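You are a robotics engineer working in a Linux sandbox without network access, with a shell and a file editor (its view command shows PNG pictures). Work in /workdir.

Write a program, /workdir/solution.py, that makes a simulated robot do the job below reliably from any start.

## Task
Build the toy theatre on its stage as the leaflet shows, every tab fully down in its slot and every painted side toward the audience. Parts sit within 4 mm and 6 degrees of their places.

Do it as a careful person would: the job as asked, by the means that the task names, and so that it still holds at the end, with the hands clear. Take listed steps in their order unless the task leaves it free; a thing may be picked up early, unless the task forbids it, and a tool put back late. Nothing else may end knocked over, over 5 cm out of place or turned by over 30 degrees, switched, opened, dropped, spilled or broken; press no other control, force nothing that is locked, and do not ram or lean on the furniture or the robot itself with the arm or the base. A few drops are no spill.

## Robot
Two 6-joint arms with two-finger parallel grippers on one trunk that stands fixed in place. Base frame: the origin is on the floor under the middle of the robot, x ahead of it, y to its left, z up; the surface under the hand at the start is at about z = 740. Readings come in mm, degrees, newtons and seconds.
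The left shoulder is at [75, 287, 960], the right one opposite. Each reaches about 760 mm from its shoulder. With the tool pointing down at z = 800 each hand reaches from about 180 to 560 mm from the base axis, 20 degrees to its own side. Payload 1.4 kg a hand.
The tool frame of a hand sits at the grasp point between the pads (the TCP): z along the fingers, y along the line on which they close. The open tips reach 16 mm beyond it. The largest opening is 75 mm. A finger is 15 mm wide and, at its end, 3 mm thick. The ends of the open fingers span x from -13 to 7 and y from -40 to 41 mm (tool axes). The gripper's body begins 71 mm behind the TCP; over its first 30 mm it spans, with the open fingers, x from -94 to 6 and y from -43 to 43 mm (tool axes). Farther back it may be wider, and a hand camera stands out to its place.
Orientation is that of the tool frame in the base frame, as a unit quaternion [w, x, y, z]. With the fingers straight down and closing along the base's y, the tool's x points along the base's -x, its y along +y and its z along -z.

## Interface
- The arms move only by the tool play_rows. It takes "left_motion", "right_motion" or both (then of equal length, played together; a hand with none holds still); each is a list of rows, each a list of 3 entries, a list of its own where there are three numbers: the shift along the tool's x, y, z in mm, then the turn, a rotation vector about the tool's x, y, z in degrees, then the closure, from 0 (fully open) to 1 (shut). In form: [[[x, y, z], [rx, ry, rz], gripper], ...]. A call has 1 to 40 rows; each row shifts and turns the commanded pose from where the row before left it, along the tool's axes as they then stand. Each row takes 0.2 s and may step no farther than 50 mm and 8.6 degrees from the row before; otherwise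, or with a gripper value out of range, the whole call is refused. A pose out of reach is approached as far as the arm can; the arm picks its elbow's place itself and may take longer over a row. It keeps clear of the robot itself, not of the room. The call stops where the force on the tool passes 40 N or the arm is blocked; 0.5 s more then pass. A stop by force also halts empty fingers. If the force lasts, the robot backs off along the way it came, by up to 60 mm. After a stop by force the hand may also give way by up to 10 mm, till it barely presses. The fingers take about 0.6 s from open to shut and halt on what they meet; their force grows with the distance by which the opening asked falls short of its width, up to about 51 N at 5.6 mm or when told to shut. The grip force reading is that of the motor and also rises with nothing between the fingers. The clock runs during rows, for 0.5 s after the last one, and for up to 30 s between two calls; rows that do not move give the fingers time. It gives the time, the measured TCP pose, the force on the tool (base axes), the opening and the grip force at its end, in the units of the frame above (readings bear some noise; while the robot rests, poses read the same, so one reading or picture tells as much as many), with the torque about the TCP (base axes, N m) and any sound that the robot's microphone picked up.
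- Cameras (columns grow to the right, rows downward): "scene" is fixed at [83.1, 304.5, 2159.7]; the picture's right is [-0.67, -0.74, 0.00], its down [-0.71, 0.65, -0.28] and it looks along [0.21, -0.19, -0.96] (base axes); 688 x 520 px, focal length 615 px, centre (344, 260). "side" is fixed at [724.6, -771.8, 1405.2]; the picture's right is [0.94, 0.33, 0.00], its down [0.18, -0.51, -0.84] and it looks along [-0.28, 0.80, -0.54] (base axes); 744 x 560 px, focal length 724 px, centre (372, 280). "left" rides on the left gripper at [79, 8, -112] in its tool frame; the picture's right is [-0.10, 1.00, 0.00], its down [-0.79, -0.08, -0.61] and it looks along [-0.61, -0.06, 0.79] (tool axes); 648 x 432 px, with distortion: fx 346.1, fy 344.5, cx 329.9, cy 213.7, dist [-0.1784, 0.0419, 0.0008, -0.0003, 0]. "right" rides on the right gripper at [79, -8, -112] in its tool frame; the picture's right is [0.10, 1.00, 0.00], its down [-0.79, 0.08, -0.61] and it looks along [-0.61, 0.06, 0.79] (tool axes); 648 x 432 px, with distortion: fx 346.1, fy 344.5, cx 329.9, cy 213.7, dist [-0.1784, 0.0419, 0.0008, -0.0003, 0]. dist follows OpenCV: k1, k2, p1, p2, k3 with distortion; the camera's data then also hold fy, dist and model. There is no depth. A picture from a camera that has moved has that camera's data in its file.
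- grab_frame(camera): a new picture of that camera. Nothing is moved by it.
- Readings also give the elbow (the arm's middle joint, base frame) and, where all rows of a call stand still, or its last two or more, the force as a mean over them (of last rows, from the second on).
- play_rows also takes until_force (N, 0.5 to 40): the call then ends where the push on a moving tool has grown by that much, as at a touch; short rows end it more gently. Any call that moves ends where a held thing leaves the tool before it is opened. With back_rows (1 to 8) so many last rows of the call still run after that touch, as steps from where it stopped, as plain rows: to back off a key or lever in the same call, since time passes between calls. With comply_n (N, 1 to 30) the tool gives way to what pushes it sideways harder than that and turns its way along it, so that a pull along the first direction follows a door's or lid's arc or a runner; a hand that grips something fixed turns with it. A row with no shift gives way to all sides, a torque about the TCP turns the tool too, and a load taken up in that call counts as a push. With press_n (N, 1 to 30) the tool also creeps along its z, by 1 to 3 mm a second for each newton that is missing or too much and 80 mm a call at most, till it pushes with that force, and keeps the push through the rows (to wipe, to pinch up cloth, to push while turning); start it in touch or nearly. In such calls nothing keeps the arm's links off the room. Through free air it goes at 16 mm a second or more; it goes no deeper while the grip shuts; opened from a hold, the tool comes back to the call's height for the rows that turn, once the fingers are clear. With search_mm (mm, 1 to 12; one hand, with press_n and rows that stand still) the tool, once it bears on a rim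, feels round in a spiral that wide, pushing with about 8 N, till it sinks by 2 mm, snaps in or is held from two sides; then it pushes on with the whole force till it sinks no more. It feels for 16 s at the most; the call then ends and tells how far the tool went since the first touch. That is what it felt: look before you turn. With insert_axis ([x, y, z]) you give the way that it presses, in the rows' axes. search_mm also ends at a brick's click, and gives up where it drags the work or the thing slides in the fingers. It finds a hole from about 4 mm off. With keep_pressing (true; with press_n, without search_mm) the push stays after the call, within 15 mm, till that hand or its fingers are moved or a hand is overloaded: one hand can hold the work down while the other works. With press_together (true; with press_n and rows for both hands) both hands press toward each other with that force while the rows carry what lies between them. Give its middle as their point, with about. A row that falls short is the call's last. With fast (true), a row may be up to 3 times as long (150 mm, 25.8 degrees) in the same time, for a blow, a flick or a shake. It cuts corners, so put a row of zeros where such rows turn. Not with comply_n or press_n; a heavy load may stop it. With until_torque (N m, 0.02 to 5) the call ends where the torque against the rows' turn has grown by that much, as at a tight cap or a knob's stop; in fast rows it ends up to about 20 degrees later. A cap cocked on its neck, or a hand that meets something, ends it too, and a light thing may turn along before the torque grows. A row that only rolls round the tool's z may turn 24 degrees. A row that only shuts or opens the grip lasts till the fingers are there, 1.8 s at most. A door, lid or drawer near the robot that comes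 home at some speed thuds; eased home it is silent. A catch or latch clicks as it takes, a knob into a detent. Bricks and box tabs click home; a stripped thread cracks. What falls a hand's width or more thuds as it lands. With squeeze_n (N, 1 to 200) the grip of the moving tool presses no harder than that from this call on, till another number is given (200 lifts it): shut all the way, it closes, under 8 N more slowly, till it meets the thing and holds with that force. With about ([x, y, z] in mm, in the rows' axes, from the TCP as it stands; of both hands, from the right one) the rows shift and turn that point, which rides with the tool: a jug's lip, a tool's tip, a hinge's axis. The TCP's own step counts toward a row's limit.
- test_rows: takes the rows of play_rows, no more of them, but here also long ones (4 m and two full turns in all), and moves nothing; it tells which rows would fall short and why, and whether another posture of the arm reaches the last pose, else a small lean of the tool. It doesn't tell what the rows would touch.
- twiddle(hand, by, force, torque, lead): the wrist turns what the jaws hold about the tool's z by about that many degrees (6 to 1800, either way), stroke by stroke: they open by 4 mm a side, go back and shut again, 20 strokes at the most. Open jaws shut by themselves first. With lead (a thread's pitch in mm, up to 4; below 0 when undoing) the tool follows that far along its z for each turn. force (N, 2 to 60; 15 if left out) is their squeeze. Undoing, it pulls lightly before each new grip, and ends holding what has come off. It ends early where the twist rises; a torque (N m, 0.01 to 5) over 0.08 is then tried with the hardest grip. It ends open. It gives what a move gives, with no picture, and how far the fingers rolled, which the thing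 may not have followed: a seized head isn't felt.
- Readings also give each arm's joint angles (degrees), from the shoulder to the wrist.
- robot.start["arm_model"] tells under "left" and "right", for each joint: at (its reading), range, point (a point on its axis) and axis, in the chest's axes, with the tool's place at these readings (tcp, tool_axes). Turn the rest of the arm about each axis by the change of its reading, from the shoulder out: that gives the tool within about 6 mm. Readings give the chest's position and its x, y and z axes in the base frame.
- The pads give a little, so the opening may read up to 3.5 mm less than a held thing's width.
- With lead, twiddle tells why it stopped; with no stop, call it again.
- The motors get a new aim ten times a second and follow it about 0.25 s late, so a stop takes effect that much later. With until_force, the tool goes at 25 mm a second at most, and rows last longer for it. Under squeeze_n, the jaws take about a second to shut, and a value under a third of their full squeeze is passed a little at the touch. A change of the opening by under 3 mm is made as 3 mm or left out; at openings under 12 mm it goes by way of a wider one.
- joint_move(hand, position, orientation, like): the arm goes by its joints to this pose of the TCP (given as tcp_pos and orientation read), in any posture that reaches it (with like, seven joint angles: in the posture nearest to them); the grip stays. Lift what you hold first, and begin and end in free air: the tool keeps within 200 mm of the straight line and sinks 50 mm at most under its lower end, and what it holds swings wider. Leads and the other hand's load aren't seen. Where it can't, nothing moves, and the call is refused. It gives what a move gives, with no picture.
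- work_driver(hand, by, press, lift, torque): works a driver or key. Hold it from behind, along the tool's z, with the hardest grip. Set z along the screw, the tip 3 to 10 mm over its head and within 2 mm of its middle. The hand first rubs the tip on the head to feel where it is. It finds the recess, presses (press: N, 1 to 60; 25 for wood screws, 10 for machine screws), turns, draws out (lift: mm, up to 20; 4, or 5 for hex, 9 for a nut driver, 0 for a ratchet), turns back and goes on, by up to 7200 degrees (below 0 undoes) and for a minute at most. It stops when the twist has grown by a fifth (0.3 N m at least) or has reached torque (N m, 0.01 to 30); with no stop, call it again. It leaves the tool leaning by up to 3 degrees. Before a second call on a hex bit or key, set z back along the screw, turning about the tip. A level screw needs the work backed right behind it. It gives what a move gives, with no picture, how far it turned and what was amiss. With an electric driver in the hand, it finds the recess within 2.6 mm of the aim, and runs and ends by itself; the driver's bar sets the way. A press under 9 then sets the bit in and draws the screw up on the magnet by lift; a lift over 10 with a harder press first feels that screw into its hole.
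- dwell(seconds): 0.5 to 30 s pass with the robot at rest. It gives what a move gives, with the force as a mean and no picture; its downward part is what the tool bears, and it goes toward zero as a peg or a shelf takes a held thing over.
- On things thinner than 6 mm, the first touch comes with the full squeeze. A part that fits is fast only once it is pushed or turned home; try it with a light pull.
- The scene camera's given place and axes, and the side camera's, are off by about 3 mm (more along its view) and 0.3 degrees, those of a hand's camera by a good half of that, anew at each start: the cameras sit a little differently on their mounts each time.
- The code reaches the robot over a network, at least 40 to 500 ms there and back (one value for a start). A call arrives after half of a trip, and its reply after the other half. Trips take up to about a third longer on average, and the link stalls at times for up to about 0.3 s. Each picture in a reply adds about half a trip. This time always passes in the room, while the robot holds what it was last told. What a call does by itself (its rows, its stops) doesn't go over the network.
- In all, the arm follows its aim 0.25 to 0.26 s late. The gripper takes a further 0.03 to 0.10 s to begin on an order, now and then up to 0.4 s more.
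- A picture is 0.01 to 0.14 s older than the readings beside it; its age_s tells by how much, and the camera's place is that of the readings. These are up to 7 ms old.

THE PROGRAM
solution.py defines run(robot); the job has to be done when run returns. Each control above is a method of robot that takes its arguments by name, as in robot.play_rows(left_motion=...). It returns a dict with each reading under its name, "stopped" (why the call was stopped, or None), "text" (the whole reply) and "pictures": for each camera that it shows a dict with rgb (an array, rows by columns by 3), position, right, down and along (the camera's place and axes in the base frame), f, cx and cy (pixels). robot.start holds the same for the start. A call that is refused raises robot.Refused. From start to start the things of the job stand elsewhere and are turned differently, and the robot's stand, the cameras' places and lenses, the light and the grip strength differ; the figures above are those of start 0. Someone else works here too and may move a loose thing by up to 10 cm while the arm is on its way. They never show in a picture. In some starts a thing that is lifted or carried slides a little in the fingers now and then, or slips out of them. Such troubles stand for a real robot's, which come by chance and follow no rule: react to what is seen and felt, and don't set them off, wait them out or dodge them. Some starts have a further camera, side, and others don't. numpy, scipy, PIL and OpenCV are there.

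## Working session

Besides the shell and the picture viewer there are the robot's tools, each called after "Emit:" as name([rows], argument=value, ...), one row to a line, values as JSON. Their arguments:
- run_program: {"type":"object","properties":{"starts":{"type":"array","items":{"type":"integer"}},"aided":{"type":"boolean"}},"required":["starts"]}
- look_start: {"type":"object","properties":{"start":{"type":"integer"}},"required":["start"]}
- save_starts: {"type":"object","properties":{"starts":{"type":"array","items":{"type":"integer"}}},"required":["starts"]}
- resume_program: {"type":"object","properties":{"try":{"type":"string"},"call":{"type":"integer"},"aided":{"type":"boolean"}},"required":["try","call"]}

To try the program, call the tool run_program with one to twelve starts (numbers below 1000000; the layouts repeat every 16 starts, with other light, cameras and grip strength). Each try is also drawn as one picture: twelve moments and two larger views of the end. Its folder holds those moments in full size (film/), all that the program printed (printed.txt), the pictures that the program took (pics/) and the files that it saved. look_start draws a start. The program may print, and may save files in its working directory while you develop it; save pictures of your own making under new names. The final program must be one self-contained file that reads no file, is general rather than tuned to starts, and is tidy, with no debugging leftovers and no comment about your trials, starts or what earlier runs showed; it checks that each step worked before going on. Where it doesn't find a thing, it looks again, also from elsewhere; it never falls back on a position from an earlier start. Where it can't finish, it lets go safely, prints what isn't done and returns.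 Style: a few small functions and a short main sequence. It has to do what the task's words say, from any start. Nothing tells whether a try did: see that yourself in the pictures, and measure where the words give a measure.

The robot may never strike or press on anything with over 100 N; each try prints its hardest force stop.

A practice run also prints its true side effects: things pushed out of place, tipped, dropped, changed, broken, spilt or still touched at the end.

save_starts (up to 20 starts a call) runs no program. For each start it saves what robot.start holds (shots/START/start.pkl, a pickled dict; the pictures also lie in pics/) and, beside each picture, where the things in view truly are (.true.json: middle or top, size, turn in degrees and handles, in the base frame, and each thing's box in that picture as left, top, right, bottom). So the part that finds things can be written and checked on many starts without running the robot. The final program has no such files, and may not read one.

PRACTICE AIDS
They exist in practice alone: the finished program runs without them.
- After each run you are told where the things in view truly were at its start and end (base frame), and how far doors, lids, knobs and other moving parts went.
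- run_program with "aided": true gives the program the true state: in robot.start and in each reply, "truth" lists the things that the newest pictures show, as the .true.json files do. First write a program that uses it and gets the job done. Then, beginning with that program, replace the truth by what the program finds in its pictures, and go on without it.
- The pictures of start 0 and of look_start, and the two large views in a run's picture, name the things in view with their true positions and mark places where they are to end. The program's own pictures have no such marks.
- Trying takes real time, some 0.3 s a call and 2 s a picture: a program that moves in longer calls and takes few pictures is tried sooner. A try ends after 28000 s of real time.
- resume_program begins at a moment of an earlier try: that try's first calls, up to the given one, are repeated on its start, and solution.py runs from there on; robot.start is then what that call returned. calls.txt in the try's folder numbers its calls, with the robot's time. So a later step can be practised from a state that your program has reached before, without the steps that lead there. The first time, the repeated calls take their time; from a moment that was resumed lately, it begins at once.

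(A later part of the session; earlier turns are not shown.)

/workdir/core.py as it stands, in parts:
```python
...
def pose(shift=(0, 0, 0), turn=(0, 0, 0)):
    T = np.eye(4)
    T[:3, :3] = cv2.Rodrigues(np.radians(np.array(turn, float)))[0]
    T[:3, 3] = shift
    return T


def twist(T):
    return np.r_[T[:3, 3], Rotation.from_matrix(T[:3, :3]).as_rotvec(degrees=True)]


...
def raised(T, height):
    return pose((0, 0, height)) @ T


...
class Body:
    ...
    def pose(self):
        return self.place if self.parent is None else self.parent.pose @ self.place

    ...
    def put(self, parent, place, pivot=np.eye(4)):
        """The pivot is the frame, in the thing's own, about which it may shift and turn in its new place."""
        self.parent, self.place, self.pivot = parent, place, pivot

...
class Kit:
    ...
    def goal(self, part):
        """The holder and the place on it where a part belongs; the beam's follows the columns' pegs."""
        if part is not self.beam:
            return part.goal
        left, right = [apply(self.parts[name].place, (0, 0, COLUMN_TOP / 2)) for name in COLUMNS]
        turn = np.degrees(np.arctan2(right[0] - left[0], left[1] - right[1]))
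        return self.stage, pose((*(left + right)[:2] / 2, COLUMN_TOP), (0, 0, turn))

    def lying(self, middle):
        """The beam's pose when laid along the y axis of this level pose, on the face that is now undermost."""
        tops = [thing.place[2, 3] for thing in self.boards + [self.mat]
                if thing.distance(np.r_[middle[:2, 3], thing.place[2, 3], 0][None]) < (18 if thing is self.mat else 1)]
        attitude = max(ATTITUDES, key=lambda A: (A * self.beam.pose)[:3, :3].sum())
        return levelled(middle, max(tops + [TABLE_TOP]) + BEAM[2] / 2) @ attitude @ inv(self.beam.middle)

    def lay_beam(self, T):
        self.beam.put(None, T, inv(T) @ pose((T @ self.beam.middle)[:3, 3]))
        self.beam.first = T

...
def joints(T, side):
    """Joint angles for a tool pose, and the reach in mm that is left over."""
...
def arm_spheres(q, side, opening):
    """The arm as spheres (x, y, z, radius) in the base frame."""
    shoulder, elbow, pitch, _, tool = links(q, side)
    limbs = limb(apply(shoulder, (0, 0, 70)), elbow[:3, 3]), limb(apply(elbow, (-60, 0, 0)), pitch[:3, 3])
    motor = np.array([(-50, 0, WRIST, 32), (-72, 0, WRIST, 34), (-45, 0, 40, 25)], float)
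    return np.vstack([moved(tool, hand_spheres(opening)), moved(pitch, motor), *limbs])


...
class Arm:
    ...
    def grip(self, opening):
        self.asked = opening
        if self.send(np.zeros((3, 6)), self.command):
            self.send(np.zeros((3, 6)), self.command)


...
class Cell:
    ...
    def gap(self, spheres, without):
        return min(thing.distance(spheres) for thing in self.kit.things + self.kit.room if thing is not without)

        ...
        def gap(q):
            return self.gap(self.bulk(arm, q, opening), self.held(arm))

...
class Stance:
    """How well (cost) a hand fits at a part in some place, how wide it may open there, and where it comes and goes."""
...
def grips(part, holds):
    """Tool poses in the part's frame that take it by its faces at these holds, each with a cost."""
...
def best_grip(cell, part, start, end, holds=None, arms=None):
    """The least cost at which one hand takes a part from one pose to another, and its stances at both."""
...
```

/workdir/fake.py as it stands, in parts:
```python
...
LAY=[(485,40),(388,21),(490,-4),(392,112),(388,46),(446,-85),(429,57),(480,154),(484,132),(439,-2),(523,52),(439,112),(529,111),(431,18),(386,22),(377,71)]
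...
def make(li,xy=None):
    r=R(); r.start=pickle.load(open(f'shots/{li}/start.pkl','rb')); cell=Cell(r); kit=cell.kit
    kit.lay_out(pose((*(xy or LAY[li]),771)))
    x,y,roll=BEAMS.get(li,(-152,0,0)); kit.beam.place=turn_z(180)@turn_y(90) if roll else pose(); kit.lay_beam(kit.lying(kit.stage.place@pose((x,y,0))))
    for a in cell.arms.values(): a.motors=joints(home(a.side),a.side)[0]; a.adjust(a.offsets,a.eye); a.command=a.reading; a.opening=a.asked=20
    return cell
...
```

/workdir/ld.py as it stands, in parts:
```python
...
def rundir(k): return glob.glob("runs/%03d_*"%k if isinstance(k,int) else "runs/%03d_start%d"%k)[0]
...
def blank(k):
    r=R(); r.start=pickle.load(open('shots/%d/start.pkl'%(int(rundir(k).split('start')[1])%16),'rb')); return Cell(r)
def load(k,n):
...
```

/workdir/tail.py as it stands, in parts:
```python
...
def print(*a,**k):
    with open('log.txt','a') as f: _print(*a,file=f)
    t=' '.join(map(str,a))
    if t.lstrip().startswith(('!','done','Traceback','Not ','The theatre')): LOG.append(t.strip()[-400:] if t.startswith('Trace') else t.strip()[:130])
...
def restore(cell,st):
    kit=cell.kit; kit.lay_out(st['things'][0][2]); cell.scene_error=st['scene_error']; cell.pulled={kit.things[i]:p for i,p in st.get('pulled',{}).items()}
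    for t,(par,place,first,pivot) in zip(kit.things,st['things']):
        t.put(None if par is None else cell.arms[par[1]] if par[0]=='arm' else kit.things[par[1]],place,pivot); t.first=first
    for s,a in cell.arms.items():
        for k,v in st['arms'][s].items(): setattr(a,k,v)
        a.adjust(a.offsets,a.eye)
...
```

```bash
cd /workdir; grep -n "" runs/042_start135/log.txt | sed -n '95,400p' | cut -c1-170
```

```text
95:       post 0.28
96:       loc v28 stage n209 0.95 at[-34.1  -8.   -4.2  -0.3   1.    2. ]
97:     fit v28 bridge n41 0.84 mv[-0.1 -1.5  2.6 -2.4  0.1  0.2]
98:     fit v28 wave n36 0.75 mv[-0.1  0.  -0.  -0.  -0.2 -0.3]
99:     fit v28 gondola n63 0.67 mv[ 0.6 -0.4  0.3  0.4 -2.3 -0. ]
100:     fit v28 harlequi n84 0.82 mv[ 0.8 -0.  -0.1  0.3 -1.   0.2]
101:     fit v28 lady n43 0.72 mv[-0.1  1.5  0.3 -1.6  0.2  0.2]
102:     fit v28 clown n74 0.81 mv[ -0.1   2.8   6.2 -12.   -2.9  -0.1]
103:== clown t2264 c740 p28 r1999
104:   !look again clown t2264 c740 p28 r1999
105:       post 0.48
106:       loc v29 stage n148 0.85 at[-29.2  -3.7  -0.1  -0.3   0.1   1.5]
107:     fit v29 clown n67 0.79 mv[  0.1   2.9   5.7 -11.6  -2.7  -0.1]
108:   !press clown t2304 c745 p29 r2022
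109:   !TROUBLE no grip reaches it t2304 c745 p29 r2024 ['attempt', 'review', 'attempt', 'set_part', 'press_home']
110:set_part clown: no grip reaches it
111:       loc v30 stage n182 0.88 at[-29.8  -0.9   0.2  -0.   -0.    1.6]
112:       loc v30 left rack n392 1.00 at[ 1.6  0.7  0.1 -0.  -0.   0.1]
113:       loc v30 right rack n312 0.92 at[-0.8  1.   0.4 -0.1 -0.   0.7]
114:== clown t2326 c749 p30 r2036
115:   !press clown t2326 c749 p30 r2036
116:   !TROUBLE no grip reaches it t2326 c749 p30 r2038 ['attempt', 'review', 'attempt', 'set_part', 'press_home']
117:set_part clown: no grip reaches it
118:       loc v31 stage n182 0.88 at[-29.8  -0.9   0.2  -0.   -0.    1.6]
119:       loc v31 left rack n390 1.00 at[ 1.6  0.7  0.1 -0.  -0.   0.1]
120:       loc v31 right rack n303 0.90 at[-0.8  1.   0.5 -0.1 -0.   0.7]
121:== clown t2326 c750 p31 r2040
122:   !press clown t2326 c750 p31 r2040
123:   !TROUBLE no grip reaches it t2326 c750 p31 r2042 ['attempt', 'review', 'attempt', 'set_part', 'press_home']
124:set_part clown: no grip reaches it
125:       loc v32 stage n181 0.88 at[-29.8  -0.9   0.1  -0.   -0.    1.6]
126:       loc v32 left rack n392 1.00 at[ 1.6  0.7  0.1 -0.  -0.   0.1]
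127:       loc v32 right rack n309 0.91 at[-0.8  1.1  0.4 -0.1 -0.   0.6]
128:== clown t2326 c751 p32 r2045
129:   !press clown t2326 c751 p32 r2045
130:   !TROUBLE no grip reaches it t2326 c751 p32 r2047 ['attempt', 'review', 'attempt', 'set_part', 'press_home']
131:set_part clown: no grip reaches it
132:     fit v28 doctor n86 0.85 mv[-0.5 -2.8  1.9 -0.6 -3.3 -0.3]
133:     fit v28 orange h n28 0.72 mv[ 0.7 -2.1 -0.6 -0.4 -0.7 -0.3]
134:     fit v28 pink hou n90 0.69 mv[-0.5 -2.8 -0.8 -0.3  0.7  1.9]
135:     fit v28 backdrop n134 0.82 mv[-0.7 -2.5 -0.3 -0.1 -0.7 -0.5]
136:     fit v28 left cur n55 0.72 mv[ 0.5 -1.9 -1.2 -0.2 -0.4 -0.5]
137:     fit v28 right cu n96 0.79 mv[-0.5 -2.6  2.6 -0.7 -1.4 -0.9]
138:     fit v28 left col n135 0.77 mv[ 0.3 -2.5 -1.9 -0.8  0.1 -0.3]
139:     fit v28 right co n166 0.72 mv[-1.4 -2.9  1.1 -0.5  0.4  0.3]
140:   pick crest t2326 c751 p32 r2070 left cost 5.2 pinch(-0,27) z=(0.00,-0.00,-1.00) open 29
141:       loc v33 stage n109 0.85 at[-31.4  -2.7  -1.   -0.3   0.3   1.3]
142:       grip 0 2.1
143:   insert t2379 c758 p33 r2098 left rack [ 0. 50.  0.]
144:       post 0.00
145:       loc v34 left rack n334 0.86 at[ 0.1  0.7  1.7  0.8  0.2 -0. ]
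146:     fit v34 crest n34 0.81 mv[-0.1 -0.5  0.7  0.2 -0.1  0.2]
147:       tab 0.46 h 14.7 [ 0.  -0.5  2.6 -0.2 -0.   0.1]
148:       loc v36 left rack n354 0.86 at[-0.1  0.7  1.6  0.8  0.3 -0. ]
149:     fit v36 crest n38 0.95 mv[-0.2  0.3  0.3  0.2  0.   0. ]
150:       tab 0.13 h 15.1 [ 0.1 -0.1  3.  -0.   0.  -0. ]
151:       tab 0.58 h 5.9 [ 0.6 -0.3 -6.1  0.   0.  -0.1]
152:       tab 0.58 h 5.9 [ 0.6 -0.3 -6.1  0.   0.  -0.1]
153:       tab 0.58 h 5.9 [ 0.6 -0.3 -6.1  0.   0.  -0.1]
154:       tab 0.53 h -1.0 [  0.5   0.1 -13.1   0.1  -0.1  -0. ]
155:       grip 29.0 29.0
156:       loc v38 left rack n288 0.87 at[ 0.5  0.8  1.9  0.7  0.4 -0. ]
157:     fit v38 crest n83 0.80 mv[-0.8  2.7  0.8 16.5  1.4 -0.4]
158:   released crest False [0. 0. 0. 0. 0. 0.]
159:   pick beam t2406 c773 p39 r2138 right cost 6.6 pinch(0,17) z=(-0.00,0.64,-0.77) open 50
160:       grip 0 21.3
161:       grip 42.0 41.6
162:== review t2458 c788 p40 r2179
163:       post 0.77
164:       loc v41 stage n160 0.91 at[-29.8  -3.7  -0.7  -0.3   0.3   1.4]
165:       post 0.78
166:       loc v42 stage n154 0.86 at[-30.    1.8  -0.    0.2   0.    1.9]
167:     fit v42 bridge n90 0.73 mv[ 1.9 -0.3  1.4 -0.2  0.2  0.2]
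168:     fit v42 wave n75 0.78 mv[ 0.6 -0.1 -0.3  0.5 -3.9 -0.2]
169:     fit v42 gondola n179 0.86 mv[-0.6 -0.5  0.  -0.2  1.1 -0.2]
170:     fit v42 harlequi n171 0.75 mv[ 0.2  0.2 -0.2  0.1 -0.3 -0.3]
171:     fit v42 lady n162 0.84 mv[-0.5  0.5  0.9 -4.   0.3 -0.2]
172:     fit v42 clown n161 0.74 mv[-0.2 -0.5 -0.5 -0.8  1.9 -0. ]
173:== clown t2511 c796 p42 r2232
174:   !look again clown t2511 c796 p42 r2232
175:       post 0.77
176:       loc v43 stage n146 0.92 at[-29.5  -1.7  -0.3  -0.3  -0.    1.8]
177:     fit v43 clown n70 0.84 mv[ 0.3 -0.  -0.  -0.6 -1.   0.2]
178:   !press clown t2548 c800 p43 r2252
179:   !TROUBLE no grip reaches it t2548 c800 p43 r2254 ['attempt', 'review', 'attempt', 'set_part', 'press_home']
180:set_part clown: no grip reaches it
181:       loc v44 stage n199 0.88 at[-29.9  -0.9   0.2  -0.   -0.    1.6]
182:       loc v44 left rack n363 1.00 at[ 1.6  0.7  0.1 -0.  -0.   0.1]
183:       loc v44 right rack n302 0.91 at[-0.8  1.1  0.4 -0.1 -0.   0.6]
184:       spot [ -20.  -296.    -4.6    0.     0.    -0. ]
185:== clown t2591 c807 p44 r2278
186:   !press clown t2591 c807 p44 r2278
187:   !TROUBLE no grip reaches it t2591 c807 p44 r2279 ['attempt', 'review', 'attempt', 'set_part', 'press_home']
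188:set_part clown: no grip reaches it
189:       loc v45 stage n202 0.87 at[-29.8  -0.8   0.2  -0.   -0.    1.6]
190:       loc v45 left rack n366 1.00 at[ 1.6  0.7  0.1 -0.  -0.   0.1]
191:       loc v45 right rack n301 0.90 at[-0.8  1.1  0.4 -0.1 -0.   0.6]
192:       spot [ -16.  -296.    -4.6    0.     0.    -0. ]
193:== clown t2591 c808 p45 r2284
194:   !press clown t2591 c808 p45 r2284
195:   !TROUBLE no grip reaches it t2591 c808 p45 r2286 ['attempt', 'review', 'attempt', 'set_part', 'press_home']
196:set_part clown: no grip reaches it
197:       loc v46 stage n225 0.89 at[-29.8  -0.9   0.2  -0.   -0.    1.6]
198:       loc v46 left rack n368 1.00 at[ 1.6  0.8  0.1 -0.  -0.   0.1]
199:       loc v46 right rack n299 0.90 at[-0.8  1.1  0.4 -0.1 -0.   0.6]
200:       spot [ -16.  -296.    -4.6    0.     0.    -0. ]
201:== clown t2591 c809 p46 r2290
202:   !press clown t2591 c809 p46 r2290
203:   !TROUBLE no grip reaches it t2591 c809 p46 r2292 ['attempt', 'review', 'attempt', 'set_part', 'press_home']
204:set_part clown: no grip reaches it
205:     fit v42 doctor n137 0.82 mv[-1.7 -1.3 -0.1  0.5 -0.5 -0.3]
206:     fit v42 orange h n128 0.79 mv[-0.3 -1.6 -0.7  0.4 -2.5  0.1]
207:     fit v42 pink hou n76 0.84 mv[-1.4 -2.1 -1.7 -0.1  0.2  0.2]
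208:     fit v42 backdrop n87 0.80 mv[ 1.2 -1.6 -1.5  0.1 -1.  -0.2]
209:     fit v42 left cur n233 0.77 mv[-0.7 -0.6 -1.4  0.  -0.1 -0.9]
210:     fit v42 right cu n189 0.71 mv[-2.2 -1.7 -0.6  0.4  0.4  0.5]
211:     fit v42 left col n169 0.71 mv[-0.6 -1.4 -1.3 -0.4  0.2 -0.3]
212:     fit v42 right co n273 0.66 mv[-2.2 -1.2  0.4 -0.4  0.3  0.5]
213:       loc v47 stage n202 0.87 at[-29.8  -0.8   0.2  -0.   -0.    1.6]
214:       loc v47 left rack n366 0.99 at[ 1.6  0.8  0.1 -0.  -0.   0.1]
215:       loc v47 right rack n295 0.90 at[-0.8  1.1  0.4 -0.1 -0.   0.6]
216:       spot [ -16.  -296.    -4.6    0.     0.    -0. ]
217:       post 1.00
218:     fit v48 beam n342 0.81 mv[-5.8  4.6  0.1 -1.3 -1.5  0. ]
219:     fit v48 beam n286 0.93 mv[ 4.5 -4.9 -2.5 -0.1  0.5  0.7]
220:     fit v48 beam n247 0.84 mv[ 1.7  4.7 -4.4 -0.5 -3.4 -0.3]
221:     fit v48 beam n212 0.93 mv[-4.7 -4.6 -3.8  0.8  0.5  0.1]
222:     fit v48 beam n261 0.96 mv[ 4.8  4.9  2.3  0.  -0.8 -0.7]
223:     fit v48 beam n326 0.84 mv[-6.6 -5.2 -0.3 -1.4  1.6  0. ]
224:     fit v48 beam n208 0.87 mv[-4.3  4.9  4.   0.7 -0.4  0.1]
225:     fit v48 beam n245 0.79 mv[ 0.4 -4.9  4.4 -0.5  3.4  0.2]
226:beam t2642 c813 p48 r2341 [ -21.8 -291.4   -4.6   -0.    -0.     0. ]
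227:== beam t2642 c813 p48 r2342
228:   pick beam t2642 c813 p48 r2342 right cost 6.9 pinch(0,17) z=(0.00,0.64,-0.77) open 42
229:     fit v49 beam n241 0.92 mv[-0.9 -4.1 -1.3 -0.5 -0.6  0.2]
230:       grip 0 21.3
231:   insert t2663 c819 p49 r2355 stage [-82.3  -0.2 126. ]
232:       post 0.78
233:       loc v51 stage n116 0.88 at[-28.1  -4.2  -0.7  -0.3   0.3   1.4]
234:     fit v51 beam n229 0.93 mv[ 0.   4.  -1.6 -0.1 -0.3  0.1]
235:       tab 1.45 h 10.5 [-1.4  1.5 -2.1 -0.3  0.2  0. ]
236:       tab 0.47 h 13.3 [ 0.4 -0.1  1.1 -0.1 -0.2 -0.1]
237:       loc v53 stage n123 0.90 at[-27.7  -4.1  -0.3  -0.3   0.3   1.5]
238:     fit v53 beam n229 0.92 mv[-0.   0.1 -0.3 -0.1 -0.3  0. ]
239:       tab 0.63 h 13.1 [ 0.3 -0.1  0.8 -0.2 -0.2 -0.1]
240:       tab 0.49 h 2.2 [ -0.3  -0.1 -10.   -0.1  -0.2  -0.1]
241:       tab 0.49 h 2.2 [ -0.3  -0.1 -10.   -0.1  -0.2  -0.1]
242:       tab 0.49 h 2.2 [ -0.3  -0.1 -10.   -0.1  -0.2  -0.1]
243:       tab 1.17 h 0.2 [  0.8   1.2 -12.3   0.2  -0.5  -0.1]
244:       grip 50.0 50.4
245:       loc v55 stage n98 0.92 at[-27.3  -4.1   0.2  -0.2   0.3   1.6]
246:     fit v55 beam n274 0.91 mv[ 0.2  0.6 -0.4 -0.1 -0.  -0.3]
247:   released beam True [ 0.2  0.6 -0.4 -0.1 -0.  -0.3]
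248:       post 0.77
249:       loc v56 stage n134 0.86 at[-27.8  -1.8  -1.2  -0.1   0.4   1.5]
250:     fit v56 beam n307 0.88 mv[ 0.8 -0.7 -0.5 -0.1 -0.  -0.2]
251:== crest t2728 c841 p56 r2417
252:   !look again crest t2728 c841 p56 r2417
253:       post 1.00
254:       loc v57 left rack n148 0.69 at[ 0.5  0.4  1.1  0.4  0.2 -0.1]
255:     fit v57 crest n62 0.67 mv[ 0.2 -0.2 -1.   1.9 -2.   0.7]
256:   pick crest t2747 c844 p57 r2433 left cost 5.1 pinch(0,27) z=(-0.00,-0.00,-1.00) open 29
257:       loc v58 left rack n284 0.83 at[ 0.5  0.9  1.2  0.8  0.5 -0.2]
258:       grip 0 2.1
259:   insert t2772 c851 p58 r2451 beam [ 0.  0. 24.]
260:       post 0.35
261:       loc v59 stage n128 0.89 at[-30.2  -3.1  -0.2  -0.2   0.2   1.4]
262:       loc v60 stage n70 0.84 at[-25.9   2.6   1.7   0.3  -0.2   1.4]
263:     fit v60 beam n425 0.90 mv[-0.6  0.2  1.7 -0.  -0.   0.3]
264:     fit v60 crest n95 0.73 mv[-0.3 -0.9  0.5 -3.2  0.1  0. ]
265:       tab 0.45 h 15.4 [ 0.1 -0.4  3.3 -0.2  0.  -0.1]
266:       loc v61 stage n131 0.90 at[-30.8  -2.8   0.2  -0.2   0.4   1.4]
267:       loc v62 stage n67 0.85 at[-27.4   0.2   2.5   0.2  -0.1   1.2]
268:     fit v62 beam n396 0.91 mv[-0.4  0.1 -0.1 -0.3 -0.  -0.1]
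269:     fit v62 crest n110 0.92 mv[-0.3  0.1  0.1  0.   0.   0.1]
270:       tab 0.95 h 14.8 [ 0.5 -1.   2.7  0.1 -0.2 -0. ]
271:       tab 0.63 h 17.4 [ 0.5  0.3  5.4  0.2 -0.3  0.3]
272:       loc v63 stage n130 0.89 at[-30.   -2.8   0.4  -0.3   0.3   1.4]
273:       loc v64 stage n68 0.87 at[-28.3  -1.4   3.1   0.1  -0.1   1.1]
274:     fit v64 beam n391 0.89 mv[ 0.   0.1 -0.  -0.1 -0.  -0. ]
275:     fit v64 crest n118 0.91 mv[-0.4  0.1 -0.1 -0.1  0.  -0.2]
276:       tab 0.13 h 17.4 [ 0.1 -0.1  5.3  0.3 -0.1  0.1]
277:       tab 0.69 h 3.6 [-0.3 -0.7 -8.5  0.2 -0.2  0.1]
278:       tab 0.69 h 3.6 [-0.3 -0.7 -8.5  0.2 -0.2  0.1]
279:       tab 0.69 h 3.6 [-0.3 -0.7 -8.5  0.2 -0.2  0.1]
280:       tab 1.02 h -0.4 [  0.2  -1.  -12.4  -0.   -0.6   0.1]
281:       grip 29.0 29.0
282:       loc v65 stage n109 0.84 at[-30.3   0.2  -0.4  -0.2   0.4   1.7]
283:       loc v66 stage n72 0.87 at[-27.   -0.9   0.7   0.1  -0.    1.1]
284:     fit v66 beam n535 0.91 mv[ 0.2  0.2 -0.2  0.3 -0.   0.2]
285:     fit v66 crest n106 0.75 mv[ 0.2 -0.2 -0.2  0.2 -0.1 -0.2]
286:   released crest True [ 0.2 -0.2 -0.2  0.2 -0.1 -0.2]
287:       loc v67 stage n180 0.86 at[-29.8  -0.8   0.1  -0.   -0.    1.6]
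288:       loc v67 left rack n392 1.00 at[ 1.6  0.7  0.1 -0.  -0.   0.1]
289:       loc v67 right rack n308 0.91 at[-0.8  1.1  0.5 -0.1 -0.   0.6]
290:Not in place: clown
291:done t2878 c878 p67 r2580
```

```bash
cd /workdir; ls runs/042_start135/*.pkl | grep st_; cat ld.py; cat fake.py | head -60; cat src/e_arm.py
```

```text
runs/042_start135/st_576_setbeam.pkl
runs/042_start135/st_593_beam.pkl
runs/042_start135/st_625_crest.pkl
runs/042_start135/st_656_push_left_rack.pkl
runs/042_start135/st_656_push_stage.pkl
runs/042_start135/st_710_push_right_rack.pkl
runs/042_start135/st_734_review.pkl
runs/042_start135/st_740_clown.pkl
runs/042_start135/st_749_clown.pkl
runs/042_start135/st_750_clown.pkl
runs/042_start135/st_751_clown.pkl
runs/042_start135/st_788_review.pkl
runs/042_start135/st_796_clown.pkl
runs/042_start135/st_807_clown.pkl
runs/042_start135/st_808_clown.pkl
runs/042_start135/st_809_clown.pkl
runs/042_start135/st_809_setbeam.pkl
runs/042_start135/st_813_beam.pkl
runs/042_start135/st_841_crest.pkl
runs/042_start135/st_878_end.pkl
from dbg import *
import glob,json,os,re,core
src=open('dbgtail.py').read(); exec(src[src.index('def restore'):src.index('def save')])
class R: pass
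def rundir(k): return glob.glob("runs/%03d_*"%k if isinstance(k,int) else "runs/%03d_start%d"%k)[0]
def picture(f):
    pic=json.load(open(f[:-4]+'.json')); pic['rgb']=cv2.imread(f)[...,::-1].copy()
    for a,b in (('f','focal_px'),('f','fx')):
        if a not in pic and b in pic: pic[a]=pic[b]
    return pic
def blank(k):
    r=R(); r.start=pickle.load(open('shots/%d/start.pkl'%(int(rundir(k).split('start')[1])%16),'rb')); return Cell(r)
def load(k,n):
    d=rundir(k); cell=blank(k)
    st,name,P=pickle.load(open(d+'/view_%03d.pkl'%n,'rb'))
    restore(cell,st)
    files=[f for f in sorted(glob.glob(d+'/pics/*.png'),key=lambda f:int(os.path.basename(f).split('_')[0])) if not os.path.basename(f).startswith('000')]
    files=files[len(files)-len(glob.glob(d+'/view_*.pkl')):]
    f=files[n-1]; assert name in f,(f,name)
    return cell,View(picture(f),P,cell.kit.things+STAND,np.vstack([a.spheres() for a in cell.arms.values()]))
"""offline stand-in for the robot: perfect arms, no pictures"""
from dbg import *
import core
LAY=[(485,40),(388,21),(490,-4),(392,112),(388,46),(446,-85),(429,57),(480,154),(484,132),(439,-2),(523,52),(439,112),(529,111),(431,18),(386,22),(377,71)]
BEAMS={5:(-218,118,1),7:(-215,160,1),12:(-172,82,0),4:(-180,-32,0),13:(-152,0,0)}
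class R: pass
def make(li,xy=None):
    r=R(); r.start=pickle.load(open(f'shots/{li}/start.pkl','rb')); cell=Cell(r); kit=cell.kit
    kit.lay_out(pose((*(xy or LAY[li]),771)))
    x,y,roll=BEAMS.get(li,(-152,0,0)); kit.beam.place=turn_z(180)@turn_y(90) if roll else pose(); kit.lay_beam(kit.lying(kit.stage.place@pose((x,y,0))))
    for a in cell.arms.values(): a.motors=joints(home(a.side),a.side)[0]; a.adjust(a.offsets,a.eye); a.command=a.reading; a.opening=a.asked=20
    return cell
def play(self,commands,**o):
    self.rows=getattr(self,'rows',0)+len(commands); self.motors=commands[-1]; self.opening=self.asked; self.adjust(self.offsets,self.eye)
def grip(self,o): self.asked=self.opening=o
def gname(G):
    z=G[:3,2]; return 'pinch(%.0f,%.0f) z=(%.2f,%.2f,%.2f) cam(%.1f,%.1f)'%(*apply(G,(-1,0,5))[1:],*z,*G[:2,0])
def fake():
    Arm.play=play; core.FRICTION[:]=0; Arm.grip=grip; core.gripped=lambda *a:True
    Cell.view=lambda s,a=None:None; Cell.locate=lambda *a:None; Cell.anchor=lambda *a:None; core.find=lambda *a:None
    core.spot_beam=lambda *a:None; core.beam_evidence=lambda v,T:1; Cell.locate=lambda *a:True
if __name__=='__main__':
  import sys,traceback
  fake(); Q=[0]; V='-v' in sys.argv
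  for li in map(int,[a for a in sys.argv[1:] if a[0]!='-']):
    cell=make(li); print('layout',li,LAY[li],end='\n' if V else ' '); kit=cell.kit
    o=core.next_move
    def np_(cell,part):
        t=time.time(); r=o(cell,part); c,(h,s),st=r
        if st is None: return r
        arm,G=st[0].arm,st[0].grip
        if Q[0]: pass
        elif V: print('  %-14s'%part.name,arm.name,'->',h.name,s[:2,3],'cost %.1f'%c,gname(G),'open',[x.opening for x in st],'%.1fs'%(time.time()-t),end=' ')
        else: print('%s:%s%.0f'%(part.name[:4] if ' ' not in part.name else part.name[0]+part.name.split()[1][:3],arm.name[0].upper(),c),end=' ')
        return r
    core.next_move=np_
    for f,n,*more in [(lambda c,p:inspect_beam(c),'beam')]+[s for s in STEPS if len(s)>1]+[(lambda c,b: b in c.pulled and push_back(c,b),b) for b in kit.boards]+[(straighten,'backdrop')]:
        t=time.time(); r0=[getattr(a,'rows',0) for a in cell.arms.values()]; p=kit.parts.get(n,n)
        try:
            b=p.parent; x0=b and b.place[0,3]; b0=kit.beam.place; Q[0]=f is pull_near; f(cell,p,*[kit.parts[m] for m in more])
            if f is pull_near and x0!=b.place[0,3]: print('[pull %s %.0f%s]'%(b.name,x0-b.place[0,3],' parked' if norm(b0-kit.beam.place)>5 else ''),end=' ')
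        except Trouble as e:
            print('\n   !!',f.__name__,p.name,'TROUBLE',e,[fr.name for fr in traceback.extract_tb(e.__traceback__)][1:],end=' ')
            if f in(set_part,set_beam): p.put(*kit.goal(p))
            for a in cell.arms.values(): a.motors=joints(home(a.side),a.side)[0]; a.adjust(a.offsets,a.eye)
        if V: print('| %.1fs rows'%(time.time()-t),[getattr(a,'rows',0)-x for a,x in zip(cell.arms.values(),r0)])
    core.next_move=o; print(flush=True)
# ---------------------------------------------------------------- moving an arm

FRICTION = np.array([0.25, 0.7, 0.55, 0.35, 0.35, 0.45])   # by how much each joint trails its command


class Arm:
    """One arm. Its joint angles and poses are the true ones as far as known: readings plus offsets."""

    def __init__(self, robot, name, side):
        self.robot, self.name, self.side = robot, name, side
        self.limits = np.array(robot.start["arm_model"][name]["range"], float)[JOINTS]
        self.offsets, self.trim, self.way, self.eye = np.zeros(6), np.zeros(6), np.zeros(6), None
        self.read(robot.start)
        self.command, self.asked, self.aim, self.landings, self.stance = self.reading, self.opening, None, 0, None
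        self.eye = inv(self.reading) @ camera_pose(robot.start["pictures"][name])

    def read(self, reply):
        """Takes the joint angles from a reply, refined by the tool's position, which is given more finely."""
        q = np.array(reply[self.name + "_joint angles"])[JOINTS]
        at = links(q, self.side)[-1][:3, 3]
        J = np.array([links(q + 0.1 * step, self.side)[-1][:3, 3] - at for step in np.eye(6)]).T / 0.1
        self.motors = q + np.linalg.pinv(J, 0.02) @ (reply[self.name + "_tcp_pos"] - at)
        self.opening = reply[self.name + "_grip_width"]
        self.adjust(self.offsets, self.eye)

    def adjust(self, offsets, eye):
        self.offsets, self.eye = offsets, eye
        self.q = self.motors + offsets
        self.pose, self.reading = links(self.q, self.side)[-1], links(self.motors, self.side)[-1]

    def spheres(self):
        return arm_spheres(self.q, self.side, self.opening)

    def solve(self, T, spare=2.0):
        """Joint angles for a tool pose, or None if it isn't within reach with so much to spare."""
        q, slack = joints(T, self.side)
        room = np.minimum(q - self.offsets - self.limits[:, 0], self.limits[:, 1] - q + self.offsets).min()
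        return q if slack > spare and room > 2 + spare / 3 and slack < 390 else None

    def need(self, T):
        q = self.solve(T, 0.5)
        if q is None:
            raise Trouble("a place is out of reach")
        return q

    def above(self, T, height):
        """The tool pose so far above this one, or as far as the arm reaches."""
        return next((raised(T, h) for h in np.arange(height, 0, -2) if self.solve(raised(T, h), 0.5) is not None), T)

    def send(self, steps, end):
        """Plays steps that lead the command to this end; returns why the arm stopped early, if it did."""
        rows = [[step[:3].tolist(), step[3:].tolist(), float(np.clip(1 - self.asked / OPENING, 0, 1))] for step in steps]
        for first in range(0, len(rows), 40):
            reply = self.robot.play_rows(**{self.name + "_motion": rows[first:first + 40]})
            self.read(reply)
            reason = reply["stopped"] or next((key for key in reply if "out of reach" in key), None)
            if reason:
                self.command = self.reading
                if "other arm" in str(reply.get(reason)):
                    raise Trouble("the other arm is in the way")
                return reason
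        self.command = end

    def play(self, commands):
        """Commands these joint angles, one to a row."""
        steps, T = [], self.command
        for q in commands:
            goal = links(np.clip(q - self.offsets, self.limits[:, 0] + 0.5, self.limits[:, 1] - 0.5), self.side)[-1]
            move = twist(inv(T) @ goal)
            for left in range(int(max(norm(move[:3]) / 48, norm(move[3:]) / 8.3)) + 1, 0, -1):
                steps.append(twist(inv(T) @ goal) / left)
                T = T @ pose(steps[-1][:3], steps[-1][3:])
        return self.send(steps, T)

    def follow(self, path):
        """Runs along joint angles, commanding each joint ahead by its friction."""
        commands, previous = [], self.q
        for q in path:
            self.way = np.clip(self.way + (q - previous) / 0.15, -1, 1)
            commands.append(q + self.way * FRICTION)
            previous = q
        return self.play(commands)

    def catch_up(self):
        """The robot's command slowly drifts from the one kept here; the joints' lag after a free move tells how."""
        lag = twist(inv(self.command) @ links(self.motors + self.way * FRICTION, self.side)[-1])
        self.command = self.command @ pose(lag[:3] / 4, lag[3:] / 12)

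    def relax(self):
        """Stops pressing, so that the hand does not jump when it lets go."""
        self.way = np.zeros(6)
        self.play([self.q] * 2)

    def line(self, start, end, step):
        """Joint angles along a straight line between tool poses."""
        move = twist(inv(start) @ end)
        count = int(max(norm(move[:3]), 4 * norm(move[3:])) / step) + 1
        return [self.need(start @ pose(move[:3] * i / count, move[3:] * i / count)) for i in range(1, count + 1)]

    def glide(self, T, step=8):
        return self.follow(self.line(self.pose, T, step))

    def settle(self, T):
        """Comes down on a pose with every joint sliding, so that friction leaves an error that can be learnt."""
        q, above = self.need(T), self.need(self.above(T, 10))
        again = self.aim is not None and norm(self.aim[0][:3, 3] - T[:3, 3]) < 25
        self.landings = self.landings + 1 if again else 0
        self.trim = self.trim if again else self.trim / 2
        self.way = self.aim[1] if again else np.where(np.abs(q - above) > 0.05, np.sign(q - above), 1)
        lead = FRICTION + self.trim
        self.play([above + self.way * (self.trim - FRICTION - 0.5)] * 3 + [
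            above + (q - above) * t + self.way * (lead - max(0, 0.5 - 0.8 * t)) for t in (0.25, 0.5, 0.75, 1)])
        self.trim = np.clip(self.trim - self.way * (self.q - q) / min(1.2 + self.landings, 3.5), -3.5, 3.5)
        self.aim = T, self.way, np.where(np.abs(q - above) > 0.3, FRICTION + self.trim, lead)

    def sink(self, depth):
        """Goes on down from where the arm last settled."""
        T, way, lead = self.aim
        self.aim = raised(T, -depth), way, lead
        return self.play([q + way * lead for q in self.line(T, self.aim[0], 3.5)])

    def rub(self, radius):
        """Goes round in a small circle, pressing down lightly."""
        centre = raised(self.aim[0], max(0, self.pose[2, 3] - self.aim[0][2, 3] - 5))
        circle = [pose((radius * np.cos(a), radius * np.sin(a), 0)) @ centre for a in np.arange(11) * np.pi / 4]
        self.follow([self.need(T) for T in circle + [centre]])

    def shove(self, T, distance):
        """Goes along x from a pose against a steady load, leading each joint by as much as it has lagged."""
        lead = np.zeros(6)
        for x in [*np.linspace(0, distance, int(abs(distance) / 4) + 2), *[distance] * 5]:
            q = self.need(pose((x, 0, 0)) @ T)
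            if self.play([q + lead]):
                break
            lead = np.clip(lead + 0.7 * (q - self.q), -9, 9)
        self.glide(pose((-6 * np.sign(distance), 0, 0)) @ self.pose, 3)

    def grip(self, opening):
        self.asked = opening
        if self.send(np.zeros((3, 6)), self.command):
            self.send(np.zeros((3, 6)), self.command)
```

```bash
cd /workdir; cat > t110.py <<'E'
from ld import *
for run,f in (((42,135),'st_807_clown'),((42,135),'st_749_clown'),((37,135),'st_585_clown')):
    cell=blank(run); restore(cell,pickle.load(open(rundir(run)+'/'+f+'.pkl','rb'))); kit=cell.kit; part=kit.parts['clown']
    if run[0]==37: part.place=part.place@pose((0.5,2.7,4.8),(-12.3,0.1,0.2))
    print(f,twist(inv(part.goal[1])@part.place),twist(kit.stage.place))
    for n in ('lady','doctor','harlequin','wave','right curtain','right column'): print('  ',n,twist(inv(kit.parts[n].goal[1])@kit.parts[n].place))
    holder,slot=part.goal
    for nm,a,b in (('both',part.pose,holder.pose@slot),('start',part.pose,part.pose),('end',holder.pose@slot,holder.pose@slot)):
        c,st=best_grip(cell,part,a,b); print(nm,c,st and (st[0].arm.name,st[0].grip[:3,2],st[0].opening))
    for arm in cell.arms.values():
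        for G,c in grips(part,part.holds):
            T=part.pose@G
            s=[joints(raised(T,h),arm.side)[1] for h in (0,15,36)]
            T2=holder.pose@slot@G
            s2=[joints(raised(T2,h),arm.side)[1] for h in (0,15,36)]
            if s[0]>-5 and c<3:
                q=joints(T,arm.side)[0]
                print('   ',arm.name,G[:3,2],G[:2,0],np.array(s),np.array(s2),'%.1f'%cell.gap(arm_spheres(q,arm.side,10),part),Stance(cell,arm,part,part.pose,G).cost,Stance(cell,arm,part,holder.pose@slot,G).cost)
E
python3 t110.py 2>&1 | cut -c1-200 | head -120
```

```text
st_807_clown [  0.47   1.89   5.37 -13.9   -3.45   0.45] [449.83 149.25 769.57  -0.02  -0.     1.21]
   lady [-0.07 -0.31  0.27  0.25 -0.06  0.08]
   doctor [-0.31 -0.49 -0.03  0.74  0.1   0.39]
   harlequin [-0.11  0.58  0.1   0.09 -0.05  0.04]
   wave [-0.75 -0.35  0.56 -0.01  1.78  0.14]
   right curtain [ 0.01  0.14 -0.13  0.31 -0.02 -0.06]
   right column [ 0.02  0.17 -0.06  0.1  -0.15 -0.08]
both inf None
start 9.255184182051318 ('left', array([ 0.  , -0.34, -0.94]), 29.0)
end 10.78083172499011 ('left', array([ 0.  ,  0.17, -0.98]), 29.0)
    left [ 0.  0. -1.] [-0. -1.] [176.24 172.11 165.33] [138.49 134.29 127.52] -9.1 inf inf
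    left [ 0. -0. -1.] [-0.  1.] [147.13 142.51 135.14] [101.99  98.15  91.95] -2.4 inf inf
    left [ 0.  0. -1.] [-0. -1.] [177.32 173.52 167.18] [140.51 136.6  130.22] -8.6 inf inf
    left [ 0. -0. -1.] [-0.  1.] [148.14 143.81 136.85] [103.82 100.26  94.42] -8.2 inf inf
    left [ 0.   -0.17 -0.98] [-0.   -0.98] [185.7  182.21 176.27] [153.42 149.47 142.99] -10.9 inf inf
    left [ 0.    0.17 -0.98] [-0.   -0.98] [163.16 158.66 151.42] [120.86 116.67 109.95] -9.9 inf 4.857270710769672
    left [ 0.   -0.17 -0.98] [-0.    0.98] [163.9  159.2  151.69] [121.21 117.02 110.29] -4.2 inf inf
    left [ 0.    0.17 -0.98] [-0.    0.98] [128.29 123.97 117.05] [81.63 78.33 72.9 ] -7.7 inf inf
    left [ 0.   -0.17 -0.98] [-0.   -0.98] [186.63 183.48 178.01] [155.29 151.65 145.58] -11.8 inf inf
    left [ 0.    0.17 -0.98] [-0.   -0.98] [164.26 160.07 153.25] [122.88 118.97 112.62] -9.4 inf 5.430187068806322
    left [ 0.   -0.17 -0.98] [-0.    0.98] [165.11 160.73 153.64] [123.23 119.32 112.97] -5.6 inf inf
    left [ 0.    0.17 -0.98] [-0.    0.98] [129.   124.97 118.44] [83.19 80.15 75.08] -7.2 inf inf
    left [ 0.   -0.34 -0.94] [-0.   -0.94] [191.25 188.66 183.93] [165.26 161.81 155.99] -11.5 inf inf
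    left [ 0.    0.34 -0.94] [-0.   -0.94] [146.8  142.21 134.89] [100.94  97.    90.65] -8.0 inf inf
    left [ 0.   -0.34 -0.94] [-0.    0.94] [178.13 173.61 166.31] [138.9  134.55 127.57] 1.7 4.8794080993081606 inf
    left [ 0.    0.34 -0.94] [-0.    0.94] [107.84 104.02  97.82] [60.55 57.94 53.49] -7.7 inf inf
    left [ 0.   -0.34 -0.94] [-0.   -0.94] [191.92 189.68 185.43] [166.85 163.73 158.34] -12.0 inf inf
    left [ 0.    0.34 -0.94] [-0.   -0.94] [147.79 143.5  136.59] [102.84  99.16  93.18] -8.7 inf inf
    left [ 0.   -0.34 -0.94] [-0.    0.94] [179.44 175.25 168.38] [140.99 136.93 130.35] 1.9 5.409869229697274 inf
    left [ 0.    0.34 -0.94] [-0.    0.94] [108.17 104.63  98.81] [61.75 59.39 55.29] -8.2 inf inf
    left [ 0.   -0.5  -0.87] [-0.   -0.87] [192.77 191.3  188.09] [173.69 171.   166.19] -11.4 inf inf
    left [ 0.    0.5  -0.87] [-0.   -0.87] [127.59 123.17 116.13] [79.2  75.72 70.05] 0.6 inf inf
    left [ 0.   -0.5  -0.87] [-0.    0.87] [189.36 185.29 178.56] [154.6  150.33 143.42] 1.6 4.902372308623007 inf
    left [ 0.    0.5  -0.87] [-0.    0.87] [86.23 83.07 77.82] [39.13 37.33 34.03] -8.9 inf inf
    left [ 0.   -0.5  -0.87] [-0.   -0.87] [193.08 191.96 189.24] [174.86 172.51 168.17] -11.2 inf inf
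    left [ 0.    0.5  -0.87] [-0.   -0.87] [128.34 124.22 117.56] [80.85 77.63 72.32] 0.9 inf inf
    left [ 0.   -0.5  -0.87] [-0.    0.87] [190.66 186.93 180.65] [156.64 152.68 146.18] 2.0 4.863343307989295 inf
    left [ 0.    0.5  -0.87] [-0.    0.87] [86.12 83.22 78.34] [39.9  38.34 35.39] -9.4 inf inf
    left [ 0.   -0.64 -0.77] [-0.   -0.77] [190.32 190.1  188.64] [178.49 176.79 173.32] -9.8 inf inf
    left [ 0.    0.64 -0.77] [-0.   -0.77] [105.97 101.97  95.52] [56.15 53.34 48.62] 2.2 inf inf
    left [ 0.   -0.64 -0.77] [-0.    0.77] [197.17 193.82 188.03] [167.9  163.95 157.45] 1.2 inf 5.454877571917029
    left [ 0.    0.64 -0.77] [-0.    0.77] [63.87 61.51 57.4 ] [17.74 16.86 14.87] -9.5 inf inf
    left [ 0.   -0.64 -0.77] [-0.   -0.77] [190.21 190.35 189.39] [179.13 177.78 174.79] -10.3 inf inf
    left [ 0.    0.64 -0.77] [-0.   -0.77] [106.4  102.67  96.6 ] [57.46 54.9  50.52] 3.3 inf inf
    left [ 0.   -0.64 -0.77] [-0.    0.77] [198.36 195.37 190.06] [169.75 166.13 160.06] -2.8 inf 5.587067232368586
    left [ 0.    0.64 -0.77] [-0.    0.77] [63.26 61.16 57.41] [18.03 17.38 15.73] -10.0 inf inf
    left [ 0.   -0.77 -0.64] [-0.   -0.64] [184.12 185.23 185.64] [179.62 179.08 177.22] -11.1 inf inf
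    left [ 0.    0.77 -0.64] [-0.   -0.64] [82.5  79.11 73.57] [32.48 30.5  26.98] 3.6 inf inf
    left [ 0.   -0.77 -0.64] [-0.    0.64] [201.2  198.82 194.33] [178.4  175.04 169.3 ] -9.3 inf 4.78057424417124
    left [ 0.    0.77 -0.64] [-0.    0.64] [41.17 39.73 36.92] [-3.2  -3.08 -3.64] -10.6 inf inf
    left [ 0.   -0.77 -0.64] [-0.   -0.64] [183.66 185.12 186.02] [179.63 179.45 178.08] -16.1 inf inf
    left [ 0.    0.77 -0.64] [-0.   -0.64] [82.5  79.39 74.21] [33.35 31.61 28.42] 2.2 inf inf
    left [ 0.   -0.77 -0.64] [-0.    0.64] [202.26 200.24 196.25] [179.93 176.91 171.62] -11.7 inf 4.913481479379957
    left [ 0.    0.77 -0.64] [-0.    0.64] [40.05 38.85 36.38] [-3.45 -3.1  -3.33] -11.1 inf inf
    left [ 0.   -0.87 -0.5 ] [-0.  -0.5] [174.52 176.94 179.23] [177.28 178.02 177.93] -21.7 inf inf
    left [ 0.    0.87 -0.5 ] [-0.  -0.5] [57.83 55.26 50.88] [9.06 8.07 5.95] 2.1 inf inf
    left [ 0.   -0.87 -0.5 ] [-0.   0.5] [201.19 199.96 197.07] [185.84 183.31 178.68] -12.5 inf 11.37987267833109
    left [ 0.    0.87 -0.5 ] [-0.   0.5] [18.59 18.15 16.77] [-23.22 -22.02 -21.04] -11.7 inf inf
    left [ 0.   -0.87 -0.5 ] [-0.  -0.5] [173.98 176.73 179.51] [176.62 177.71 178.12] -25.1 inf inf
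    left [ 0.    0.87 -0.5 ] [-0.  -0.5] [57.34 55.03 51.01] [9.4  8.65 6.85] 2.0 inf inf
    left [ 0.   -0.87 -0.5 ] [-0.   0.5] [202.28 201.43 199.06] [186.91 184.74 180.59] -14.4 inf inf
    left [ 0.    0.87 -0.5 ] [-0.   0.5] [16.91 16.71 15.67] [-24.03 -22.61 -21.32] -12.2 inf inf
    right [ 0.    0.34 -0.94] [-0.    0.94] [14.46 11.36  6.3 ] [53.54 50.98 46.6 ] -7.7 inf inf
    right [ 0.    0.34 -0.94] [-0.    0.94] [16.91 14.03  9.27] [54.72 52.41 48.38] -8.2 inf inf
    right [ 0.    0.5  -0.87] [-0.    0.87] [44.07 41.23 36.5 ] [79.6  77.63 74.03] -8.9 inf inf
    right [ 0.    0.5  -0.87] [-0.    0.87] [46.27 43.67 39.26] [80.45 78.75 75.52] -9.4 inf inf
    right [ 0.    0.64 -0.77] [-0.   -0.77] [15.63 12.46  7.3 ] [57.59 54.84 50.21] 2.2 12.706740948570172 inf
    right [ 0.    0.64 -0.77] [-0.    0.77] [70.92 68.59 64.5 ] [102.3  101.18  98.72] -9.5 inf inf
    right [ 0.    0.64 -0.77] [-0.   -0.77] [18.13 15.17 10.31] [58.87 56.37 52.09] 3.3 11.144821897718588 inf
    right [ 0.    0.64 -0.77] [-0.    0.77] [72.75 70.67 66.93] [102.68 101.85  99.78] -10.0 inf inf
    right [ 0.    0.77 -0.64] [-0.   -0.64] [46.84 43.87 38.95] [86.74 84.56 80.65] 3.6 6.426654776023375 inf
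    right [ 0.    0.77 -0.64] [-0.    0.64] [94.26 92.69 89.61] [120.87 120.9  119.98] -10.6 inf inf
    right [ 0.    0.77 -0.64] [-0.   -0.64] [49.13 46.39 41.78] [87.7  85.79 82.26] 2.2 6.475834855923583 inf
    right [ 0.    0.77 -0.64] [-0.    0.64] [95.59 94.29 91.58] [120.63 120.96 120.46] -11.1 inf inf
    right [ 0.    0.87 -0.5 ] [-0.  -0.5] [76.27 73.75 69.4 ] [113.1  111.82 109.11] 2.1 inf inf
    right [ 0.    0.87 -0.5 ] [-0.   0.5] [113.35 112.81 111.13] [134.2  135.67 136.74] -11.7 inf inf
    right [ 0.    0.87 -0.5 ] [-0.  -0.5] [78.22 75.95 71.95] [113.55 112.57 110.27] 2.0 inf inf
    right [ 0.    0.87 -0.5 ] [-0.   0.5] [114.06 113.8  112.51] [133.18 134.96 136.47] -12.2 inf inf
st_749_clown [  0.12   1.92   5.39 -13.26  -2.51   0.19] [449.9  149.27 769.53  -0.02  -0.     1.26]
   lady [-0.07 -0.31  0.27  0.25 -0.06  0.08]
   doctor [-0.31 -0.49 -0.03  0.74  0.1   0.39]
   harlequin [-0.11  0.58  0.1   0.09 -0.05  0.04]
   wave [-0.75 -0.35  0.56 -0.01  1.78  0.14]
   right curtain [ 0.01  0.14 -0.13  0.31 -0.02 -0.06]
   right column [ 0.02  0.17 -0.06  0.1  -0.15 -0.08]
both inf None
start inf None
end inf None
    left [ 0.  0. -1.] [-0. -1.] [170.93 166.81 160.05] [138.45 134.26 127.48] -7.4 inf inf
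    left [ 0. -0. -1.] [-0.  1.] [141.83 137.25 129.96] [101.88  98.05  91.85] -3.8 inf inf
    left [ 0.  0. -1.] [-0. -1.] [172.16 168.35 162.03] [140.47 136.56 130.18] -7.4 inf inf
    left [ 0. -0. -1.] [-0.  1.] [142.97 138.69 131.79] [103.72 100.16  94.33] -7.0 inf inf
    left [ 0.   -0.17 -0.98] [-0.   -0.98] [180.58 177.08 171.13] [153.42 149.46 142.98] -8.5 inf inf
    left [ 0.    0.17 -0.98] [-0.   -0.98] [157.79 153.32 146.13] [120.79 116.6  109.88] -8.0 inf inf
    left [ 0.   -0.17 -0.98] [-0.    0.98] [158.42 153.76 146.31] [121.14 116.95 110.23] -4.2 inf inf
    left [ 0.    0.17 -0.98] [-0.    0.98] [123.26 119.   112.16] [81.5  78.21 72.78] -6.7 inf inf
    left [ 0.   -0.17 -0.98] [-0.   -0.98] [181.66 178.49 172.99] [155.29 151.64 145.58] -9.7 inf inf
    left [ 0.    0.17 -0.98] [-0.   -0.98] [159.03 154.87 148.09] [122.81 118.9  112.55] -7.7 inf inf
    left [ 0.   -0.17 -0.98] [-0.    0.98] [159.77 155.41 148.37] [123.16 119.25 112.9 ] -4.7 inf inf
    left [ 0.    0.17 -0.98] [-0.    0.98] [124.1  120.12 113.67] [83.06 80.02 74.96] -8.2 inf inf
    left [ 0.   -0.34 -0.94] [-0.   -0.94] [186.47 183.83 179.05] [165.29 161.84 156.02] -9.4 inf inf
    left [ 0.    0.34 -0.94] [-0.   -0.94] [141.52 136.97 129.72] [100.84  96.9   90.56] -6.7 inf inf
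    left [ 0.   -0.34 -0.94] [-0.    0.94] [172.6  168.09 160.82] [138.86 134.51 127.54] -4.4 inf inf
    left [ 0.    0.34 -0.94] [-0.    0.94] [103.18  99.42  93.31] [60.4  57.79 53.34] -8.6 inf inf
    left [ 0.   -0.34 -0.94] [-0.   -0.94] [187.28 184.99 180.68] [166.88 163.75 158.37] -9.2 inf inf
    left [ 0.    0.34 -0.94] [-0.   -0.94] [142.64 138.39 131.54] [102.73  99.06  93.08] -5.8 inf inf
    left [ 0.   -0.34 -0.94] [-0.    0.94] [174.04 169.86 163.01] [140.95 136.9  130.31] -4.1 inf inf
    left [ 0.    0.34 -0.94] [-0.    0.94] [103.64 100.15  94.42] [61.6  59.24 55.14] -8.9 inf inf
    left [ 0.   -0.5  -0.87] [-0.   -0.87] [188.42 186.87 183.57] [173.75 171.06 166.26] -9.6 inf inf
    left [ 0.    0.5  -0.87] [-0.   -0.87] [122.51 118.15 111.19] [79.07 75.59 69.93] -4.8 inf inf
    left [ 0.   -0.5  -0.87] [-0.    0.87] [183.88 179.8  173.07] [154.6  150.33 143.42] -4.4 inf inf
    left [ 0.    0.5  -0.87] [-0.    0.87] [82.   78.9  73.75] [38.96 37.16 33.87] -9.4 inf inf
    left [ 0.   -0.5  -0.87] [-0.   -0.87] [188.87 187.67 184.86] [174.92 172.57 168.23] -10.0 inf inf
    left [ 0.    0.5  -0.87] [-0.   -0.87] [123.4  119.32 112.74] [80.72 77.51 72.19] -4.5 inf inf
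    left [ 0.   -0.5  -0.87] [-0.    0.87] [185.32 181.57 175.29] [156.64 152.67 146.18] -4.3 inf inf
    left [ 0.    0.5  -0.87] [-0.    0.87] [82.02 79.19 74.4 ] [39.73 38.18 35.23] -9.8 inf inf
    left [ 0.   -0.64 -0.77] [-0.   -0.77] [186.45 186.14 184.56] [178.58 176.88 173.42] -10.5 inf inf
    left [ 0.    0.64 -0.77] [-0.   -0.77] [101.22  97.27  90.92] [56.   53.19 48.47] -4.7 inf inf
    left [ 0.   -0.64 -0.77] [-0.    0.77] [191.84 188.46 182.64] [167.93 163.99 157.49] -4.7 inf inf
    left [ 0.    0.64 -0.77] [-0.    0.77] [60.14 57.84 53.83] [17.56 16.67 14.69] -9.9 inf inf
```

```bash
cd /workdir; cat > t111.py <<'E'
from fake import *
import sys
def built(li,beam):
    x,y=LAY[li]; cell=make(li,(x-30 if x>440 else x,y)); kit=cell.kit
    for n,p in kit.parts.items():
        if n not in('beam','crest'): p.put(*p.goal)
    if beam: kit.beam.put(*kit.goal(kit.beam)); kit.parts['crest'].put(*kit.parts['crest'].goal)
    else: kit.lay_beam(kit.lying(kit.racks[-1].place))
    return cell
for beam in (0,1):
  for li in (7,10,1,5):
    cell=built(li,beam); kit=cell.kit; out=[]
    for n in ('harlequin','lady','clown','doctor'):
        part=kit.parts[n]; holder,slot=part.goal; s=n[:4]+':'
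        for sg in (1,-1):
            ck=lambda k: slot@pose((0,2*sg*k,5.3*k),(-13*sg*k,0,0))
            part.place=ck(1)
            for holds in (part.holds,[part.holds[0]@pose((0,0,8),(a,0,0)) for a in (0,5)]):
                r=next((k for k in (0,.3,.6,1) if best_grip(cell,part,part.pose,holder.pose@ck(k),holds)[1]),None)
                s+=' %s'%r
            s+=' |'
            part.place=slot
        out.append(s)
    print(beam,li,*out,flush=True)
E
time python3 t111.py
```

```text
0 7 harl: 0 0.3 | 0.3 0.3 | lady: 0 0 | 0 0 | clow: 0 0 | 1 0 | doct: 0.6 0.6 | 0 0.3 |
0 10 harl: 0.6 1 | 0.3 0.3 | lady: 0 0 | 0 0 | clow: 0 0 | 0.3 0 | doct: None 1 | None None |
0 1 harl: 0 0.3 | 0.3 0.3 | lady: 0 0 | 0 0 | clow: 0 0 | 0 0 | doct: 0.3 0.3 | 0.6 0.6 |
0 5 harl: None None | 1 0.6 | lady: 0 0 | 0 0 | clow: 0 0 | 0 0 | doct: 0.3 0.3 | 0 0.3 |
1 7 harl: None None | None None | lady: None None | None None | clow: None None | None None | doct: None None | None None |
1 10 harl: None None | None None | lady: None None | None None | clow: None None | None None | doct: None None | None None |
1 1 harl: None None | None None | lady: None None | None None | clow: None None | None None | doct: None None | None None |
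1 5 harl: None None | None None | lady: None None | None None | clow: None None | None None | doct: None None | None None |
real	9m0.374s
user	8m54.753s
sys	0m0.138s
```

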